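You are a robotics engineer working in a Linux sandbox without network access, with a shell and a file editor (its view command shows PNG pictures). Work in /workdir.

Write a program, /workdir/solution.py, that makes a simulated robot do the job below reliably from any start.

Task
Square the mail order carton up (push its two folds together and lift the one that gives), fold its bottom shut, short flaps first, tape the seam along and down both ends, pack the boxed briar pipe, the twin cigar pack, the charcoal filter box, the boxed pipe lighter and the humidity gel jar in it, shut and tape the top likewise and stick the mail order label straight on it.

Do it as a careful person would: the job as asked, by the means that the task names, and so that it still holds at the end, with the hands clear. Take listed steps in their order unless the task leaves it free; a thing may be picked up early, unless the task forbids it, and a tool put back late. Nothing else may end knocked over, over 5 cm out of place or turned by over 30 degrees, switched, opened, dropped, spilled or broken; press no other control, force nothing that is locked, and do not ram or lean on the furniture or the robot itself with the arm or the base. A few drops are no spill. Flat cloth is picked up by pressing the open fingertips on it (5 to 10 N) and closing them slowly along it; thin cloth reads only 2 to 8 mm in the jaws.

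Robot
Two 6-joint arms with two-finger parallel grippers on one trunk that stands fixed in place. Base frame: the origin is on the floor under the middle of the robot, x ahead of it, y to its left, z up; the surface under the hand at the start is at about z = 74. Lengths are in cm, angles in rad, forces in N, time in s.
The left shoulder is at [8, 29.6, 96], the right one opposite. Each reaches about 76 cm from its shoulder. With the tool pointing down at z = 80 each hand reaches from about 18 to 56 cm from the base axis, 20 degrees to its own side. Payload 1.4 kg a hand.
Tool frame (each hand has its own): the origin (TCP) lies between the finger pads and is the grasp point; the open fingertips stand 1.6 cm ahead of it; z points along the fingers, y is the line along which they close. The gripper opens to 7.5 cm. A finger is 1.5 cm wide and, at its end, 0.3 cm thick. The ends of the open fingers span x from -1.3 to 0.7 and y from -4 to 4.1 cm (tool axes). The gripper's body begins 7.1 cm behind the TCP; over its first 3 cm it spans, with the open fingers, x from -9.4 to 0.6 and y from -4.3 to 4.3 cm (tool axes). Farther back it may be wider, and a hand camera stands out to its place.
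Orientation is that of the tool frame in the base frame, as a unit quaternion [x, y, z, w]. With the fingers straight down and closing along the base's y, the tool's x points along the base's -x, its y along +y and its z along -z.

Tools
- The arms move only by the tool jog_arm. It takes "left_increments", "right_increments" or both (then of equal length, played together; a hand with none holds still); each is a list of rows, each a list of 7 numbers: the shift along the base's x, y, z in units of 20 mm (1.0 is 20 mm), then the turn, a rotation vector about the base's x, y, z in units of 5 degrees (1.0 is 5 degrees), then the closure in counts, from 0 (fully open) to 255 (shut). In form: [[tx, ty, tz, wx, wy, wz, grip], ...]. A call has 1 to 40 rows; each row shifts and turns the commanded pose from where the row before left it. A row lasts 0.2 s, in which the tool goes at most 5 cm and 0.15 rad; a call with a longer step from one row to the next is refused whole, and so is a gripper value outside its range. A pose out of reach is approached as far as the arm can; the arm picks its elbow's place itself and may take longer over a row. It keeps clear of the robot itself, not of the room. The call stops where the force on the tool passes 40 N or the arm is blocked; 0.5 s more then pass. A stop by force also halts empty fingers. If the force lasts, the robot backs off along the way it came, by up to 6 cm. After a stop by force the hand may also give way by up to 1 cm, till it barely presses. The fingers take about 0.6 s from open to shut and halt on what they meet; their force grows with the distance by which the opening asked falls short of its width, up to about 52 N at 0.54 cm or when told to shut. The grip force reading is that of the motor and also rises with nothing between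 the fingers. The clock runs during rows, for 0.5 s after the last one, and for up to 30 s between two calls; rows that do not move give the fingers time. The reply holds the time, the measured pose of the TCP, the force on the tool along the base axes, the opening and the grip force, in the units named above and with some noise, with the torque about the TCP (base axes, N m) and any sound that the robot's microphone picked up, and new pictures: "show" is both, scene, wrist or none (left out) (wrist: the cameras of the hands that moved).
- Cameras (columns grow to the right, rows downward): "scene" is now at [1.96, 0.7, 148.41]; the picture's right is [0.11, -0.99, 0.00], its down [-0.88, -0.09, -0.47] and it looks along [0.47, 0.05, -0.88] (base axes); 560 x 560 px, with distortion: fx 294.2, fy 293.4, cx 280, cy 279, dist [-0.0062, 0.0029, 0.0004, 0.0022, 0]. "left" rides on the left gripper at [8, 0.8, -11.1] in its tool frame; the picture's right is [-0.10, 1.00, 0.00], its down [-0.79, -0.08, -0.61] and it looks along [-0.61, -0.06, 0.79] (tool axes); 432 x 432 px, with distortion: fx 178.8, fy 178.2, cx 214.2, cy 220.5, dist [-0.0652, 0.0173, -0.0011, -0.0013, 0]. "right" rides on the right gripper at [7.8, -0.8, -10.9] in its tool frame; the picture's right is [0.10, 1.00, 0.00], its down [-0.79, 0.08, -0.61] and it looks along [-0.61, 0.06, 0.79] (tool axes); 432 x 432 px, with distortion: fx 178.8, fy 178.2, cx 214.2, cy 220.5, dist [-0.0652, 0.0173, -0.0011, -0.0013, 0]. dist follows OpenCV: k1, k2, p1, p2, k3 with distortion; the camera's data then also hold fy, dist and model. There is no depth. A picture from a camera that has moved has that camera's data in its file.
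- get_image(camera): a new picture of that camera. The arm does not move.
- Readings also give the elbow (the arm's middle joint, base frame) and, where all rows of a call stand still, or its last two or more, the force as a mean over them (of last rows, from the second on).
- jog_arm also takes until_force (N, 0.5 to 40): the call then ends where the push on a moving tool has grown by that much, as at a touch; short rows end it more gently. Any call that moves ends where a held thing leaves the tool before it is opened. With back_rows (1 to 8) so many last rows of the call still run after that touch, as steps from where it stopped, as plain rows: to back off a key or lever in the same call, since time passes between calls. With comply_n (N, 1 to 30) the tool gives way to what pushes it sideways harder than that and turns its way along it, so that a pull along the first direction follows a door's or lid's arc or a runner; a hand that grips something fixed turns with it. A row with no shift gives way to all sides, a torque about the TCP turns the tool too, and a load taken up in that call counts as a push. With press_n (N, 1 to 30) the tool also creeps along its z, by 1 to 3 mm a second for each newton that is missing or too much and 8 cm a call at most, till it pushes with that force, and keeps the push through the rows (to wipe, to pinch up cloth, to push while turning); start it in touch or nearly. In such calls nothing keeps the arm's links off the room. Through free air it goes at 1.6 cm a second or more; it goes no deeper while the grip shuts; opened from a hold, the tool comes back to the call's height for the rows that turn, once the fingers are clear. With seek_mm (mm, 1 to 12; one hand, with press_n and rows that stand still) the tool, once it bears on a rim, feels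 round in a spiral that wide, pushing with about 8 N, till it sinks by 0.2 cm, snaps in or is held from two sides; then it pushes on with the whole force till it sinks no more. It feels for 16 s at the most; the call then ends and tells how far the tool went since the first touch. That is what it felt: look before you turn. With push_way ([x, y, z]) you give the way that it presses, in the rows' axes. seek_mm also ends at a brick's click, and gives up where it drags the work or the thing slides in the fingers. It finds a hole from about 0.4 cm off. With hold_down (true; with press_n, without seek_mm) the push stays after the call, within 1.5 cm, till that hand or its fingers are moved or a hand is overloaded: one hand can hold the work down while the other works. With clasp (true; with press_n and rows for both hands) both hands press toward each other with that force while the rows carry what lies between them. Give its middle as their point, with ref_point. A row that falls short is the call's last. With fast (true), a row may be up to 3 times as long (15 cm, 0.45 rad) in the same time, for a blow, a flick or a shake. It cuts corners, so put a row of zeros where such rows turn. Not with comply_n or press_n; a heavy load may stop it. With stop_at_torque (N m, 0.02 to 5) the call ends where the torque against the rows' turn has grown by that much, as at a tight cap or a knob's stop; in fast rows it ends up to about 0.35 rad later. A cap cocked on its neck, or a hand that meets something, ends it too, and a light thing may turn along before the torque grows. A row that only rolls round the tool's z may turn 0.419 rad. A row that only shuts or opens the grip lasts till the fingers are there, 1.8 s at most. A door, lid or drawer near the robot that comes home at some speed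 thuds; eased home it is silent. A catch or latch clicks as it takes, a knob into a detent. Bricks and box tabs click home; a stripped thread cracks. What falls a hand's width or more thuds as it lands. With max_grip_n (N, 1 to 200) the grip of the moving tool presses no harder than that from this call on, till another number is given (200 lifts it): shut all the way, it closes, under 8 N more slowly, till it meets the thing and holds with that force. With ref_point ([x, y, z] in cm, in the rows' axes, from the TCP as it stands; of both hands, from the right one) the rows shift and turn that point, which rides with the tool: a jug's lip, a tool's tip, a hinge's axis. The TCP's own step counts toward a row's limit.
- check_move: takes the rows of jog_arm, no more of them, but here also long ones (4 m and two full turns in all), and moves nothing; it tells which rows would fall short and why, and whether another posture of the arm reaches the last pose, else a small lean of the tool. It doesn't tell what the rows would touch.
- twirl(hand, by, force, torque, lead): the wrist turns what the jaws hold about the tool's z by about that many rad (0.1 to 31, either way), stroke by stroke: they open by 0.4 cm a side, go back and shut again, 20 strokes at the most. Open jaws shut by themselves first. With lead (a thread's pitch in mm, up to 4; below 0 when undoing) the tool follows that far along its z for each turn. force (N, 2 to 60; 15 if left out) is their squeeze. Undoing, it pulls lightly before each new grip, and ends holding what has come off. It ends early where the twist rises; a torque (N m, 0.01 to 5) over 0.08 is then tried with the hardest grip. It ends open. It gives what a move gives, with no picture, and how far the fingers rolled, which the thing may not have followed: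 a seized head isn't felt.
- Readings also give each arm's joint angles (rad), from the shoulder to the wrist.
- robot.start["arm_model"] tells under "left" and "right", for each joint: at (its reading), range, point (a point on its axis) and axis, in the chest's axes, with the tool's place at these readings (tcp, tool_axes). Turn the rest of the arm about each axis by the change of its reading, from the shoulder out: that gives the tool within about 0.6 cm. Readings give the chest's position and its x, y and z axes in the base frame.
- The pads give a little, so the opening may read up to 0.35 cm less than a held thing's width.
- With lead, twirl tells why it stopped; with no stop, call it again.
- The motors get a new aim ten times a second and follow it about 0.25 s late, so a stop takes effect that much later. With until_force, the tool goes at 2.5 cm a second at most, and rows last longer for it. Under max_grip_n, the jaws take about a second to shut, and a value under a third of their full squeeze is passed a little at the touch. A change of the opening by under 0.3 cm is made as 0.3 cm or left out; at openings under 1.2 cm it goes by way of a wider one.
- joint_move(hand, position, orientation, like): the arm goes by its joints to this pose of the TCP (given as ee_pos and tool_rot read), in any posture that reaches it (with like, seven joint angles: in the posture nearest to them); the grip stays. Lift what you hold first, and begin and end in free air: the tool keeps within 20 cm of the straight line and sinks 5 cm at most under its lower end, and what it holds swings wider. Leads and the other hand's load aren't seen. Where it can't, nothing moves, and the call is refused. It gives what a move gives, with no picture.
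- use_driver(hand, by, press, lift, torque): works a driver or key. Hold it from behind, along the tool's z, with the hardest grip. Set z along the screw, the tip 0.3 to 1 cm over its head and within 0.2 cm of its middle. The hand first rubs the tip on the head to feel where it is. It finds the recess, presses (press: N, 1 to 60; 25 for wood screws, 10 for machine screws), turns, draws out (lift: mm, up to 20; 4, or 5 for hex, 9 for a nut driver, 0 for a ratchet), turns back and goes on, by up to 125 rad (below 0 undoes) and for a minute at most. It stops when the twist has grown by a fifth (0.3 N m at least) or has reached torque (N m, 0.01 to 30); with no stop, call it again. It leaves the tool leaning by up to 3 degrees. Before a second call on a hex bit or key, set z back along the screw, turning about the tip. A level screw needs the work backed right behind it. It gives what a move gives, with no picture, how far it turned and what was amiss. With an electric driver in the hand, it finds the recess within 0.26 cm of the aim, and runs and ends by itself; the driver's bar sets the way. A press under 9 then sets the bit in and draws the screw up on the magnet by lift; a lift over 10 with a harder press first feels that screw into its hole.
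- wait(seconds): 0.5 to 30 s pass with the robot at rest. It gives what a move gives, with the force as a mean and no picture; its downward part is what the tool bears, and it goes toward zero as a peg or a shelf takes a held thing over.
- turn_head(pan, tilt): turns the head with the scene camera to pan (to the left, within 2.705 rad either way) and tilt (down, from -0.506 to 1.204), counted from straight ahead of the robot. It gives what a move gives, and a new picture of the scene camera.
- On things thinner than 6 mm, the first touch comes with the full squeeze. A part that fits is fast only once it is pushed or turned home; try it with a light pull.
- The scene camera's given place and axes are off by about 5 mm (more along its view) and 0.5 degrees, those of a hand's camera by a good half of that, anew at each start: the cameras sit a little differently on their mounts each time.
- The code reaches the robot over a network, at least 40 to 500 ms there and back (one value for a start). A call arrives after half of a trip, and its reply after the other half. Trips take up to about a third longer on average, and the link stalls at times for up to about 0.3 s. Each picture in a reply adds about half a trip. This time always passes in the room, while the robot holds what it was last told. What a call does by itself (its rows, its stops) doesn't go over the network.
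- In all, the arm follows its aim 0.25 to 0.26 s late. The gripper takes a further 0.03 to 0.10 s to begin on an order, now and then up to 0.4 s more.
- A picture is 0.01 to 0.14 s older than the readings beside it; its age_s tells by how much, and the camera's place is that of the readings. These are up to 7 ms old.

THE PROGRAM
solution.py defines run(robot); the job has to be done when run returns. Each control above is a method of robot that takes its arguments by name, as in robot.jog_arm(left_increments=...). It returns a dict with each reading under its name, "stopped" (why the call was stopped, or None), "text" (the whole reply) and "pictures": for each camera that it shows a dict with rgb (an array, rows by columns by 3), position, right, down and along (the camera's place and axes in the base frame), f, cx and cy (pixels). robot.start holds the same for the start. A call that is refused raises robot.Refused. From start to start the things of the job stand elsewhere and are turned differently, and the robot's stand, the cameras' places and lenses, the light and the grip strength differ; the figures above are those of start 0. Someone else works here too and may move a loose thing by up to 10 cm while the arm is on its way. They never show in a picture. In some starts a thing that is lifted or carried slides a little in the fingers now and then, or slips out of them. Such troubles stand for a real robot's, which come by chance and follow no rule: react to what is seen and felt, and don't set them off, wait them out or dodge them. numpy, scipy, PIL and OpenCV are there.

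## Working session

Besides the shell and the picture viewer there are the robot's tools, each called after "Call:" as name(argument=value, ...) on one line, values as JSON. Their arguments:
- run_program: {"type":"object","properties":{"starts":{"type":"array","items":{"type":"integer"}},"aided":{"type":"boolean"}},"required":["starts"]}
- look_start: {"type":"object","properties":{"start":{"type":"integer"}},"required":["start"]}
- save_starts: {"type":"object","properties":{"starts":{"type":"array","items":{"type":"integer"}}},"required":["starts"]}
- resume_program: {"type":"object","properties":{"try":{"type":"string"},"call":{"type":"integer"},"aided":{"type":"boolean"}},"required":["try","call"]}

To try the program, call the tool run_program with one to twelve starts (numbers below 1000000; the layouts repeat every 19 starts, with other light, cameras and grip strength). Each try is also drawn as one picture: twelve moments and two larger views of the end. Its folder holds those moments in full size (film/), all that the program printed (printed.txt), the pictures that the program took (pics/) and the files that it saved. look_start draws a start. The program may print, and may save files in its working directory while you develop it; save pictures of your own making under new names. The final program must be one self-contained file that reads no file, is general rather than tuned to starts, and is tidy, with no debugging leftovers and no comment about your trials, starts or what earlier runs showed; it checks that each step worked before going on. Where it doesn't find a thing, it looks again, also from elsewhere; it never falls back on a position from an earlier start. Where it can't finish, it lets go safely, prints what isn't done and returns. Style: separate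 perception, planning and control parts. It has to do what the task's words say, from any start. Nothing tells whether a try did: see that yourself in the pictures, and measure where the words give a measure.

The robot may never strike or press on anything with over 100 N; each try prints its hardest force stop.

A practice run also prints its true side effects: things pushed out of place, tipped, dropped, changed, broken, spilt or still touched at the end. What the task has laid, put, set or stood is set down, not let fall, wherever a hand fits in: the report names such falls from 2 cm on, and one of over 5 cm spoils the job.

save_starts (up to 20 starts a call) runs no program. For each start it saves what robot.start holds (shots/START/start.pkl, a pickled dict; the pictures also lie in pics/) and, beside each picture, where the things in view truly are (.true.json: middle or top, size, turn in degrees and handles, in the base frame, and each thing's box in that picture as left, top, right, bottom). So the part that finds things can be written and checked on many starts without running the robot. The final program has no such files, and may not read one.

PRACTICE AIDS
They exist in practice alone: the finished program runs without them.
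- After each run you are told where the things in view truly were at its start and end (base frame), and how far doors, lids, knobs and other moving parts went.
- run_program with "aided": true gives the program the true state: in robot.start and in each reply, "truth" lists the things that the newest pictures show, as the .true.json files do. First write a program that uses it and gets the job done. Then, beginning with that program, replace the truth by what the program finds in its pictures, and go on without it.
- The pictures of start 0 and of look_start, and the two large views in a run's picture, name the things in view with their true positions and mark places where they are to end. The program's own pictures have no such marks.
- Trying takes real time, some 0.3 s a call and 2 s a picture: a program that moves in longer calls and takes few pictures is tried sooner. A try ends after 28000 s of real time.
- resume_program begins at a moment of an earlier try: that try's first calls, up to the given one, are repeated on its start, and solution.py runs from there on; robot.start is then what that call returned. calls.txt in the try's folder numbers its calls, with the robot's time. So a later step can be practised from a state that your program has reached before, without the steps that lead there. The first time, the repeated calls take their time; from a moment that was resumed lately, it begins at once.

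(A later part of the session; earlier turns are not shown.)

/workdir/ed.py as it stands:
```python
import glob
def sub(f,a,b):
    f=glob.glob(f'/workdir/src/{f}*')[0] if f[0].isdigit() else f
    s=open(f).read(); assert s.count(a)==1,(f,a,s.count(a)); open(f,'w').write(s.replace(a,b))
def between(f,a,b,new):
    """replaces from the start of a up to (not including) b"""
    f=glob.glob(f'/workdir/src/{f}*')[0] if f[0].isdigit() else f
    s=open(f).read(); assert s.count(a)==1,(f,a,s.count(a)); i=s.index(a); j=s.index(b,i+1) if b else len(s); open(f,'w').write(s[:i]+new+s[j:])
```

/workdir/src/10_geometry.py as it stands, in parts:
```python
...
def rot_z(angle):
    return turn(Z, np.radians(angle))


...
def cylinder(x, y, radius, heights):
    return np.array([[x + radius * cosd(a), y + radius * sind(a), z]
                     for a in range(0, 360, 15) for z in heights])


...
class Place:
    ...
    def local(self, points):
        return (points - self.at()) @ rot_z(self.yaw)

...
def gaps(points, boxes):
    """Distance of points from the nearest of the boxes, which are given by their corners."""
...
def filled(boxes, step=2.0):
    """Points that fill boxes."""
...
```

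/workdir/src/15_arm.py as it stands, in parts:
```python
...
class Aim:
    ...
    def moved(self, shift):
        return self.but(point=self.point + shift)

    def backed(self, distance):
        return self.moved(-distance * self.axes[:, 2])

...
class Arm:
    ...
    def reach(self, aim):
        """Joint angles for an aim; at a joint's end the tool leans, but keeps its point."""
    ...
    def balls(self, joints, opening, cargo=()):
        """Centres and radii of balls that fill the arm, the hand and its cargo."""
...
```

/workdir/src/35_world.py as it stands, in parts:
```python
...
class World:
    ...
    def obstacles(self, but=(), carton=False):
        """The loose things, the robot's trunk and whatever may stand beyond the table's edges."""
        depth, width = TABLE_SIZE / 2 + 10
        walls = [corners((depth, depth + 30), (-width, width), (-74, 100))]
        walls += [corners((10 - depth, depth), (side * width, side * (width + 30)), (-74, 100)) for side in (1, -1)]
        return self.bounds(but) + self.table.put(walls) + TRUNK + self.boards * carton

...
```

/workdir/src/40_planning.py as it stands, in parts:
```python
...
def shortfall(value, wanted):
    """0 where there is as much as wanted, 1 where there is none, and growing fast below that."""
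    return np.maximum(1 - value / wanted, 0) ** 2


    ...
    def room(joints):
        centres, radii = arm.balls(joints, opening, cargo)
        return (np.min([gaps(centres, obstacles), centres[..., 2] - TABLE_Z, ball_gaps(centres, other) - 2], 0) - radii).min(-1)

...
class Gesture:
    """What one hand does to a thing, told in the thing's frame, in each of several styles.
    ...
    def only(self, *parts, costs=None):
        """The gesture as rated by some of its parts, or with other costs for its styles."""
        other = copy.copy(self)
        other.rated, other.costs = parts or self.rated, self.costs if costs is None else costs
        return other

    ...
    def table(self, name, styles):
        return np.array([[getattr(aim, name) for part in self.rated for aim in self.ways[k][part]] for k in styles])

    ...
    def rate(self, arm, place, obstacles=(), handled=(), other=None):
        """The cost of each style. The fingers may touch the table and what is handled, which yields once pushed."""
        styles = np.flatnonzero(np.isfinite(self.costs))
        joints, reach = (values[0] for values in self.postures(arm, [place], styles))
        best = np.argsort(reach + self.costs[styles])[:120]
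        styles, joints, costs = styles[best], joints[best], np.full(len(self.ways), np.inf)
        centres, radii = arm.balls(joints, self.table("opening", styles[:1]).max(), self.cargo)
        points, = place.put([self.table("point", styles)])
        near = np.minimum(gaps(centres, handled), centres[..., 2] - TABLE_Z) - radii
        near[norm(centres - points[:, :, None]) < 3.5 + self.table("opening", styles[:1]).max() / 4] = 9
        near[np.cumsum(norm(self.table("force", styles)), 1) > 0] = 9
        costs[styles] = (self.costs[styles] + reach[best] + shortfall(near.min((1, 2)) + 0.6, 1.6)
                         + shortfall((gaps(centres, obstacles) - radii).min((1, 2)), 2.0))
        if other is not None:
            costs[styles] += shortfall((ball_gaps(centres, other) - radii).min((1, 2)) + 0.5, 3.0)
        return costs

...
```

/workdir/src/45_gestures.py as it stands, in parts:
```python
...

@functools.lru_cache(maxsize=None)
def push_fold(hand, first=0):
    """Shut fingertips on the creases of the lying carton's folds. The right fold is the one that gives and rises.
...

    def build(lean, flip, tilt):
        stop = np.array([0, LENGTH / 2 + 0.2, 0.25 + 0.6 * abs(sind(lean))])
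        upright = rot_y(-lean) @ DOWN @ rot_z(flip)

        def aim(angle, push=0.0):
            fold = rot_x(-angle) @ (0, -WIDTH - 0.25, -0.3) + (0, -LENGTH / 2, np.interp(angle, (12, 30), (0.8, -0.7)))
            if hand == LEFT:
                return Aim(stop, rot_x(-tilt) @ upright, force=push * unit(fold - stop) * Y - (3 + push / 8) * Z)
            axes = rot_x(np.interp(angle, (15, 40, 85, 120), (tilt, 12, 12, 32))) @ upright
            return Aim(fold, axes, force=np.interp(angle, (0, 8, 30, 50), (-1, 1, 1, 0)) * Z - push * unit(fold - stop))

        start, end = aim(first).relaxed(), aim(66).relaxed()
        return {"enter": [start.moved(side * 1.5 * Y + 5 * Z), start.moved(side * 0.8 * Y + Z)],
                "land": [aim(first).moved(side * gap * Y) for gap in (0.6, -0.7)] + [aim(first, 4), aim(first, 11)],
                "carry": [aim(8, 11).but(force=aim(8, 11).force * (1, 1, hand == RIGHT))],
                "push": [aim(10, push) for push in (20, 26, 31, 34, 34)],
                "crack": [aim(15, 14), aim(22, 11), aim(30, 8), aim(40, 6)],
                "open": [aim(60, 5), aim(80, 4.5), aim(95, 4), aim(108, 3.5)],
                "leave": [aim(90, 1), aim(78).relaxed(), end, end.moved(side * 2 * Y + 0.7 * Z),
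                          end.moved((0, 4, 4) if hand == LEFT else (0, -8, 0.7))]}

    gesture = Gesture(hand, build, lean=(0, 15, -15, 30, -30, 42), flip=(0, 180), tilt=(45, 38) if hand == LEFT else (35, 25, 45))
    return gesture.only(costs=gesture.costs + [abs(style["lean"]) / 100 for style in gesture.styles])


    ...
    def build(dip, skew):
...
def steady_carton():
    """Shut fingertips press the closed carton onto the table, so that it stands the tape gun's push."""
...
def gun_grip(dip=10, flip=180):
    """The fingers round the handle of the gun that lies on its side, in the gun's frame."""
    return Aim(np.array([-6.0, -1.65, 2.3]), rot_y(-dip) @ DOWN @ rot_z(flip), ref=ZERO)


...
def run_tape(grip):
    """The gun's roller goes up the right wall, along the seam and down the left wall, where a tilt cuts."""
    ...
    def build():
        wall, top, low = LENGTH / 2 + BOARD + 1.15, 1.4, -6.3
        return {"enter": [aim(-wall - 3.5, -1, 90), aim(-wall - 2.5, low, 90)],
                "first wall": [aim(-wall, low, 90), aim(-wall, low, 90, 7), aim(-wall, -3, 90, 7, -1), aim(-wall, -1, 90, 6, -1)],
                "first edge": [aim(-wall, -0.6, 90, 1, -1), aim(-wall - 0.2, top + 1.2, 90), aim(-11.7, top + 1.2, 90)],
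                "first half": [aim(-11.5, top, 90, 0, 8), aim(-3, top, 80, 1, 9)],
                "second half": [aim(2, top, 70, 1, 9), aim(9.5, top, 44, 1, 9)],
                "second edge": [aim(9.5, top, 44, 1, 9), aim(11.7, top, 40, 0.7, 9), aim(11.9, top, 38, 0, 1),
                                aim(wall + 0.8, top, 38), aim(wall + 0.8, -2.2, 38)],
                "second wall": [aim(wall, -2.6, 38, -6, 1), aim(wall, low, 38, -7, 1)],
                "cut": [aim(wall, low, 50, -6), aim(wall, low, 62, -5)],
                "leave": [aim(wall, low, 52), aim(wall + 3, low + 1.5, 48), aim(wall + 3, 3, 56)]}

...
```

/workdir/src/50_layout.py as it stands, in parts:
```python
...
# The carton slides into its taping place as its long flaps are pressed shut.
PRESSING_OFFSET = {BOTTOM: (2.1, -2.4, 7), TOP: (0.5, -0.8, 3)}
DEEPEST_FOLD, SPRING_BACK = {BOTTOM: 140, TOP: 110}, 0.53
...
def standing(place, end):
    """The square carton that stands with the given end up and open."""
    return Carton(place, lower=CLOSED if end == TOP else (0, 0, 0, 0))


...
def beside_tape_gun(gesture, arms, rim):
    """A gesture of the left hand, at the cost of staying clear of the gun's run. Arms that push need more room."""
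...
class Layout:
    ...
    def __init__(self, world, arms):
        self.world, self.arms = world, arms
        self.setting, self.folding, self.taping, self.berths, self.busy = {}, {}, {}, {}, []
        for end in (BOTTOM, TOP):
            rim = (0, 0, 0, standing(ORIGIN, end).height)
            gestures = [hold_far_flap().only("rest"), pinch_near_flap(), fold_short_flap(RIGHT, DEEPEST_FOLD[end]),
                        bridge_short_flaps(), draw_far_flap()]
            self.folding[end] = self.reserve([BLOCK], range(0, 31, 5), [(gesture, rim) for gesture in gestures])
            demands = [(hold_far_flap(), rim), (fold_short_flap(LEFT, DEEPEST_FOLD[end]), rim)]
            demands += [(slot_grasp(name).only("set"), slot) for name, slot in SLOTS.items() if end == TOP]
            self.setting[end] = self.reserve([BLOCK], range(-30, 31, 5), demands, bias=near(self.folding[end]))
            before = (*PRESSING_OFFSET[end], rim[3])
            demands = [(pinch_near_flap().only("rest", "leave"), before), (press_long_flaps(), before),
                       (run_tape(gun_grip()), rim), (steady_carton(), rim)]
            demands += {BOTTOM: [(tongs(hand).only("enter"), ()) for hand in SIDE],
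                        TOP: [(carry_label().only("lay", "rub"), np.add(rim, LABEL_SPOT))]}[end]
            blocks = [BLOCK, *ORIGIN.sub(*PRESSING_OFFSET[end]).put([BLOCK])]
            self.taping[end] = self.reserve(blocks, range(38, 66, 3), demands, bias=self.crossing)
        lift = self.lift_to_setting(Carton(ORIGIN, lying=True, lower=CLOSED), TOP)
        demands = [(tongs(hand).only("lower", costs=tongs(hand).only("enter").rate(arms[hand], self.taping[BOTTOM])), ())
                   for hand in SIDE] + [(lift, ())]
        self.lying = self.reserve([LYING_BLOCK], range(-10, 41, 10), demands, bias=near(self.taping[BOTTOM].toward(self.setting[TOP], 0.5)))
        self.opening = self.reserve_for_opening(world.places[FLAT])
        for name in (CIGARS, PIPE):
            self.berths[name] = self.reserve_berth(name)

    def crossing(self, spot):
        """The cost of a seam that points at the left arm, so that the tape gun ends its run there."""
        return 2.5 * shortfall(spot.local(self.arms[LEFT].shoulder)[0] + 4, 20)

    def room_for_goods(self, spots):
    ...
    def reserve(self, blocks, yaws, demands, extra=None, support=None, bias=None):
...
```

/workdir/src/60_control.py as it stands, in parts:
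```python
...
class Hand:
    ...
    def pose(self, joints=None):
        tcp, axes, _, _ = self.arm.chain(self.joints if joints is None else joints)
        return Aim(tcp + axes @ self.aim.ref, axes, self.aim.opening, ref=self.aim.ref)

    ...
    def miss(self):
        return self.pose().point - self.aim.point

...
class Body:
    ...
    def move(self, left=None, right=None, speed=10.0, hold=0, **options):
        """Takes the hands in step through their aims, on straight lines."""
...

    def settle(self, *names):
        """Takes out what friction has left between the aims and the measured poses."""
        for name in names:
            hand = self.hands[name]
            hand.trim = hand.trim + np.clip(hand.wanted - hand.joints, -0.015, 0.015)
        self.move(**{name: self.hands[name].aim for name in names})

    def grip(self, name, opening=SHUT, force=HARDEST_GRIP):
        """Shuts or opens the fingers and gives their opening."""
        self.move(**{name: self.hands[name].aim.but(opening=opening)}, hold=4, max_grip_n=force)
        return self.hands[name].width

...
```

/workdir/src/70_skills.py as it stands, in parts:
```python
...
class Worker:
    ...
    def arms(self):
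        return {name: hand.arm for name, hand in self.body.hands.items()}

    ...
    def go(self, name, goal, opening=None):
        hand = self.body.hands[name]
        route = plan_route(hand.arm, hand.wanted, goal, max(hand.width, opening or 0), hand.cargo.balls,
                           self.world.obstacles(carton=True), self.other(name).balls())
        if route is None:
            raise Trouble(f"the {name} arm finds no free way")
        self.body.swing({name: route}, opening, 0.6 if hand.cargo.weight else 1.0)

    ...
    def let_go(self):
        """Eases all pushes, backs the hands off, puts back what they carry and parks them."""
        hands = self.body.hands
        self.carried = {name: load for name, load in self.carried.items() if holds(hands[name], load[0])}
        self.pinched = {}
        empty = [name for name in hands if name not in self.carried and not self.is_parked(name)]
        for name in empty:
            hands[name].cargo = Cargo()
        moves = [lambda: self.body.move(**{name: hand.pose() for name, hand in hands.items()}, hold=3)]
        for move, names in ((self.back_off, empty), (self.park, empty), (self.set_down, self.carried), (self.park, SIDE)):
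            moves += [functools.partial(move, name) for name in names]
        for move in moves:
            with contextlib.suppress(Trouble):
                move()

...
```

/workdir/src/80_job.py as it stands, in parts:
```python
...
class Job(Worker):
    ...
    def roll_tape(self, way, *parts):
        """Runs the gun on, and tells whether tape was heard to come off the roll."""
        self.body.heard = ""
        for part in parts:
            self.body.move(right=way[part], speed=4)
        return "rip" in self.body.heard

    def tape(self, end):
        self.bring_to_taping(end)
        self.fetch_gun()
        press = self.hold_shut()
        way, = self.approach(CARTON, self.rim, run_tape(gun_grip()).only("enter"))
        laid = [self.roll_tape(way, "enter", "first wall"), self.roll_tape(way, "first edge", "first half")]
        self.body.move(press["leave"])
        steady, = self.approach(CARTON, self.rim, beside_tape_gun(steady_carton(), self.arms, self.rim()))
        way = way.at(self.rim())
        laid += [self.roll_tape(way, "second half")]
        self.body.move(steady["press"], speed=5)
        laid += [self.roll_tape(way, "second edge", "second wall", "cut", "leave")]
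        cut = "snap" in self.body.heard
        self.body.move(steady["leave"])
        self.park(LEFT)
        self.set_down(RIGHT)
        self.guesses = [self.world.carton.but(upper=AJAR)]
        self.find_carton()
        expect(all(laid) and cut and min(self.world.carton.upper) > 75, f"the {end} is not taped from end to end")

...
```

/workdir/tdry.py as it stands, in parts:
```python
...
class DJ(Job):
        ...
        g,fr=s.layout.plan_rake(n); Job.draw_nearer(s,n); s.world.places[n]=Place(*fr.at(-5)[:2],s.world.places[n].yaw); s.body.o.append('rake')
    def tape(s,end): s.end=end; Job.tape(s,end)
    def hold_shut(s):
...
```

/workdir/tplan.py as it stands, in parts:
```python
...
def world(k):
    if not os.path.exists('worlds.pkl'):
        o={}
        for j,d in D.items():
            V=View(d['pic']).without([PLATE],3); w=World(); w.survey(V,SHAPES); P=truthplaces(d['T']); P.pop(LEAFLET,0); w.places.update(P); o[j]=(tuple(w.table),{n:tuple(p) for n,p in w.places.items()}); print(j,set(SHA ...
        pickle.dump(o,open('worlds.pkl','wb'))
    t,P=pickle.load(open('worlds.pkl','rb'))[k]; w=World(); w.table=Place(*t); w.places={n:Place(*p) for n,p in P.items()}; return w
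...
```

```bash
cd /workdir; export OMP_NUM_THREADS=1; cat > e.py <<'E'
from ed import *
sub('60','''    def settle(self, *names):''','''    def relax(self):
        """Takes all push off the hands, where they are."""
        for hand in self.hands.values():
            hand.aim, hand.wanted = hand.pose(), hand.joints
        self.move(self.left.aim, self.right.aim, hold=3)

    def settle(self, *names):''')
sub('70','''        moves = [lambda: self.body.move(**{name: hand.pose() for name, hand in hands.items()}, hold=3)]
''','''        moves = [self.body.relax]
''')
sub('70','''        hand = self.body.hands[name]
        if hand.width > 0.1:
            self.body.grip(name, min(hand.width + 2.5, WIDE))
        self.body.move(**{name: hand.aim.backed(5)}, speed=5)
''','''        def room(aim):
            centres, radii = hand.arm.balls(hand.arm.reach(aim), hand.width)
            return min((gaps(centres, self.world.obstacles()) - radii).min(), 1.0)

        hand = self.body.hands[name]
        if hand.width > 0.1:
            self.body.grip(name, min(hand.width + 2.5, WIDE))
        ways_out = [hand.aim.backed(back).moved(up * Z) for back, up in ((5, 0), (3, 4), (0, 5))]
        self.body.move(**{name: max(ways_out, key=room)}, speed=5)
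''')
sub('40','''        if other is not None:
''','''        told = centres + self.table("force", styles)[:, :, None] @ rot_z(place.yaw).T / 8
        costs[styles] += shortfall((gaps(told, TRUNK[:1]) - radii).min((1, 2)) + 0.3, 1.3)
        if other is not None:
''')
sub('45','def build(lean, flip, tilt):\n        stop','def build(lean, flip, tilt, along):\n        stop')
sub('45','(0, -LENGTH / 2, np.interp(angle, (12, 30)','(along, -LENGTH / 2, np.interp(angle, (12, 30)')
sub('45','''    gesture = Gesture(hand, build, lean=(0, 15, -15, 30, -30, 42), flip=(0, 180), tilt=(45, 38) if hand == LEFT else (35, 25, 45))
    return gesture.only(costs=gesture.costs + [abs(style["lean"]) / 100 for style in gesture.styles])''',
'''    choices = {"tilt": (45, 38), "along": (0,)} if hand == LEFT else {"tilt": (35, 25, 45), "along": (0, 2, -2.5)}
    gesture = Gesture(hand, build, lean=(0, 15, -15, 30, -30, 42), flip=(0, 180), **choices)
    return gesture.only(costs=gesture.costs + [abs(style["lean"]) / 100 + abs(style["along"]) / 20 for style in gesture.styles])''')
between('45','        return {"enter": [aim(-wall - 3.5, -1, 90)','@functools.lru_cache(maxsize=None)\ndef tongs','''        return {"enter": [aim(-wall - 2.5, -1, 90), aim(-wall - 1.8, low, 90)],
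                "first wall": [aim(-wall, low, 90), aim(-wall, low, 90, 7), aim(-wall, -3, 90, 7, -1), aim(-wall, -1, 90, 6, -1)],
                "first edge": [aim(-wall, -0.6, 90, 1, -1), aim(-wall - 0.2, top + 1.2, 90)],
                "landing": [aim(-11.6, top + 1.2, 90), aim(-11.4, top, 90, 0.5, 8)],
                "first half": [aim(-3, top, 80, 1, 9)],
                "second half": [aim(2, top, 70, 1, 9), aim(9.5, top, 44, 1, 9)],
                "second edge": [aim(9.5, top, 44, 1, 9), aim(11.7, top, 40, 0.7, 9), aim(11.9, top, 38, 0, 1),
                                aim(wall + 0.8, top, 38), aim(wall + 0.8, -2.2, 38)],
                "second wall": [aim(wall, -2.6, 38, -6, 1), aim(wall, low, 44, -7, 1)],
                "cut": [aim(wall, low, 50, -6), aim(wall, low, 62, -5)],
                "leave": [aim(wall, low, 55), aim(wall + 3, low + 2, 52)]}

    handle, _, head = SHAPES[GUN].bounds
    points = (np.vstack([filled([handle, head], 6.0), cylinder(3.6, 0.9, 5.4, (0, 5.8))[::2]]) - grip.tcp) @ grip.axes
    return Gesture(RIGHT, build, np.c_[points, np.zeros(len(points))])


''')
sub('80','''        laid = [self.roll_tape(way, "enter", "first wall"), self.roll_tape(way, "first edge", "first half")]
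''','''        laid = [self.roll_tape(way, "enter", "first wall")]
        self.mount_edge(way)
        laid += [self.roll_tape(way, "first half")]
''')
sub('80','''    def tape(self, end):''','''    def mount_edge(self, way):
        """Sets the roller on the top just past the wall, which it has felt; farther in if it slides off."""
        wall = way.place.sub(left=max(way.place.local(way.place.at() + self.body.right.miss)[1] - 0.4, 0))
        for inward in (0, 1.5, 3):
            self.body.move(right=way.at(wall)["first edge"] + way.at(wall.sub(left=inward))["landing"], speed=4)
            if self.body.right.miss[2] > -1.4:
                break

    def tape(self, end):''')
sub('50','{BOTTOM: (2.1, -2.4, 7), TOP: (0.5, -0.8, 3)}','{BOTTOM: (2.2, -2.0, 6), TOP: (0.5, -0.8, 2)}')
sub('50','''                       (run_tape(gun_grip()), rim), (steady_carton(), rim)]''','''                       *((run_tape(gun_grip()), np.add(rim, (0, 0, turned, 0))) for turned in (0, 5 if end == BOTTOM else 2))]''')
sub('50','''            self.taping[end] = self.reserve(blocks, range(38, 66, 3), demands, bias=self.crossing)
''','''            self.taping[end] = self.reserve(blocks, range(40, 62, 3), demands, functools.partial(self.steadying, end), bias=self.crossing)
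''')
sub('50','''        return 2.5 * shortfall(spot.local(self.arms[LEFT].shoulder)[0] + 4, 20)
''','''        return 1.2 * shortfall(spot.local(self.arms[LEFT].shoulder)[0] + 4, 20)

    def steadying(self, end, spot):
        return beside_tape_gun(steady_carton(), self.arms, standing(spot.sub(yaw=-3), end).rim).costs.min()
''')
E
python3 e.py; grep -n -A6 "^def cylinder" src/10*; sed -i "s/    def tape(s,end)/    def mount_edge(s,w): s.body.move(right=w['first edge']+w['landing'])\n    def tape(s,end)/" tdry.py; time python3 tdry.py 'range(19)' 1.2 q
```

```text
95:def cylinder(x, y, radius, heights):
96-    return np.array([[x + radius * cosd(a), y + radius * sind(a), z]
97-                     for a in range(0, 360, 15) for z in heights])
98-
99-
100-@dataclass
101-class Place:
1 32s (50,-4,-5) (34,-16,-5) (36,-16,10) (44,-8,61) (40,-4,30) (34,0,15) (40,-16,10) (46,-12,49) crack_fol108:obs-0.0 roll_tape253:obs-0.1 stick_lab319r=1.3
0 33s (42,4,0) (34,-14,0) (34,-14,10) (40,-18,46) (42,-4,30) (34,0,20) (40,-12,15) (44,-16,43) tR stick_lab319r=1.2
2 26s (48,-8,0) (44,-4,5) (44,-14,5) (50,-8,52) (50,-8,10) (42,10,5) (46,-14,10) (50,-6,61) fold_left186r=1.2 push_flap169l=1.6 tR tR
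3 32s (40,10,10) (38,-12,0) (36,-14,10) (44,-8,61) (44,4,40) (34,2,15) (40,-12,15) (48,-6,61) tR stick_lab319r=3.3 tR
4 46s (46,0,-10) (34,-14,0) (34,-14,10) (44,-8,61) (40,-4,30) (34,2,0) (38,-12,15) (44,-14,46) roll_tape253:obs-0.0 stick_lab319r=1.4
5 47s (46,-8,10) (42,-6,5) (42,-16,5) (48,-10,55) (50,-4,20) (40,10,5) (44,-12,15) (48,-6,61) tR stick_lab319r=1.3 tR
7 30s (46,0,-10) (38,-12,0) (38,-14,10) (44,-8,61) (46,-2,30) (36,4,10) (40,-12,15) (48,-6,61) tR
6 67s (46,0,-10) (40,-10,0) (40,-16,5) (44,-10,61) (50,-2,30) (40,4,-5) (42,-12,15) (48,-8,61) crack_fol101r=2.8 crack_fol103:obs-0.3 crack_fol104:obs-0.3 crack_fol105:obs-0.8 crack_fol108:obs-0.2 tR tR
8 32s (46,4,-10) (38,-12,0) (40,-16,5) (44,-10,61) (48,0,30) (40,8,0) (42,-8,20) (48,-10,58) tR tR
10 26s (44,4,-5) (42,-10,0) (42,-20,0) (48,-12,55) (50,-2,-10) (46,4,0) (44,-20,10) (48,-10,58) push_flap169l=1.5 tR stick_lab319r=1.2 tR
9 47s (44,10,-5) (34,-10,5) (34,-10,15) (44,-8,61) (40,-4,30) (34,0,15) (38,-12,15) (46,-12,49) tR stick_lab319r=1.3
11 48s (42,8,5) (34,-10,5) (34,-10,15) (44,-8,61) (40,-2,30) (34,2,15) (38,-12,15) (46,-8,55) crack_fol101l=1.9 crack_fol103:obs0.2 tR tR
12 38s (46,0,-10) (34,-10,5) (34,-10,15) (42,-10,61) (42,-6,30) (34,0,20) (40,-12,15) (42,-16,40) crack_fol108:obs-0.0 roll_tape253:obs-0.4 roll_tape253:obs0.0 stick_lab319r=1.7
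13 28s (46,6,-10) (34,-14,0) (34,-14,10) (44,-8,61) (40,-4,30) (34,2,15) (40,-12,15) (46,-10,55) stick_lab319r=2.1
14 25s (46,2,-10) (40,-10,0) (40,-22,0) (46,-10,58) (50,-2,30) (40,2,-5) (44,-12,15) (48,-6,61) tR tR
15 25s (48,-14,0) (42,-10,0) (42,-20,0) (48,-12,55) (50,-14,10) (44,2,-5) (44,-22,10) (50,-8,61) push_flap169l=1.5 tR
16 34s (44,4,-5) (36,-14,0) (38,-14,10) (42,-14,52) (44,-6,20) (38,4,-5) (40,-16,10) (48,-6,61) stick_lab319r=2.1
18 32s (44,6,5) (36,-14,0) (36,-14,10) (44,-8,61) (44,-8,30) (36,2,15) (40,-12,15) (48,-8,61) tR tR
17 65s (42,10,15) (34,-12,5) (34,-12,15) (42,-8,61) (38,-6,30) (34,0,-5) (34,-24,0) (48,-4,61) crack_fol101r=5.2 crack_fol105:obs-0.2 crack_fol108:obs-4.0 crack_fol112:obs-0.6 crack_fol114:obs0.0 roll_tape253:obs0.1 stick_lab319r=32.2
real	6m5.733s
user	11m31.578s
sys	0m13.169s
```

```bash
cd /workdir && wc -l src/*.py && cat mk.sh && cat solution.py
```

```text
   151 src/10_geometry.py
   168 src/15_arm.py
   237 src/20_vision.py
   180 src/25_things.py
    76 src/30_calibration.py
   144 src/35_world.py
   178 src/40_planning.py
   301 src/45_gestures.py
   231 src/50_layout.py
   221 src/60_control.py
   217 src/70_skills.py
   354 src/80_job.py
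  2458 total
#!/bin/bash
printf "import sys; sys.path.insert(0,'/workdir')\nimport devrun\nrun=devrun.make($1)\n" > /workdir/solution.py
import sys; sys.path.insert(0,'/workdir')
import devrun
run=devrun.make(last=14,show=())
```

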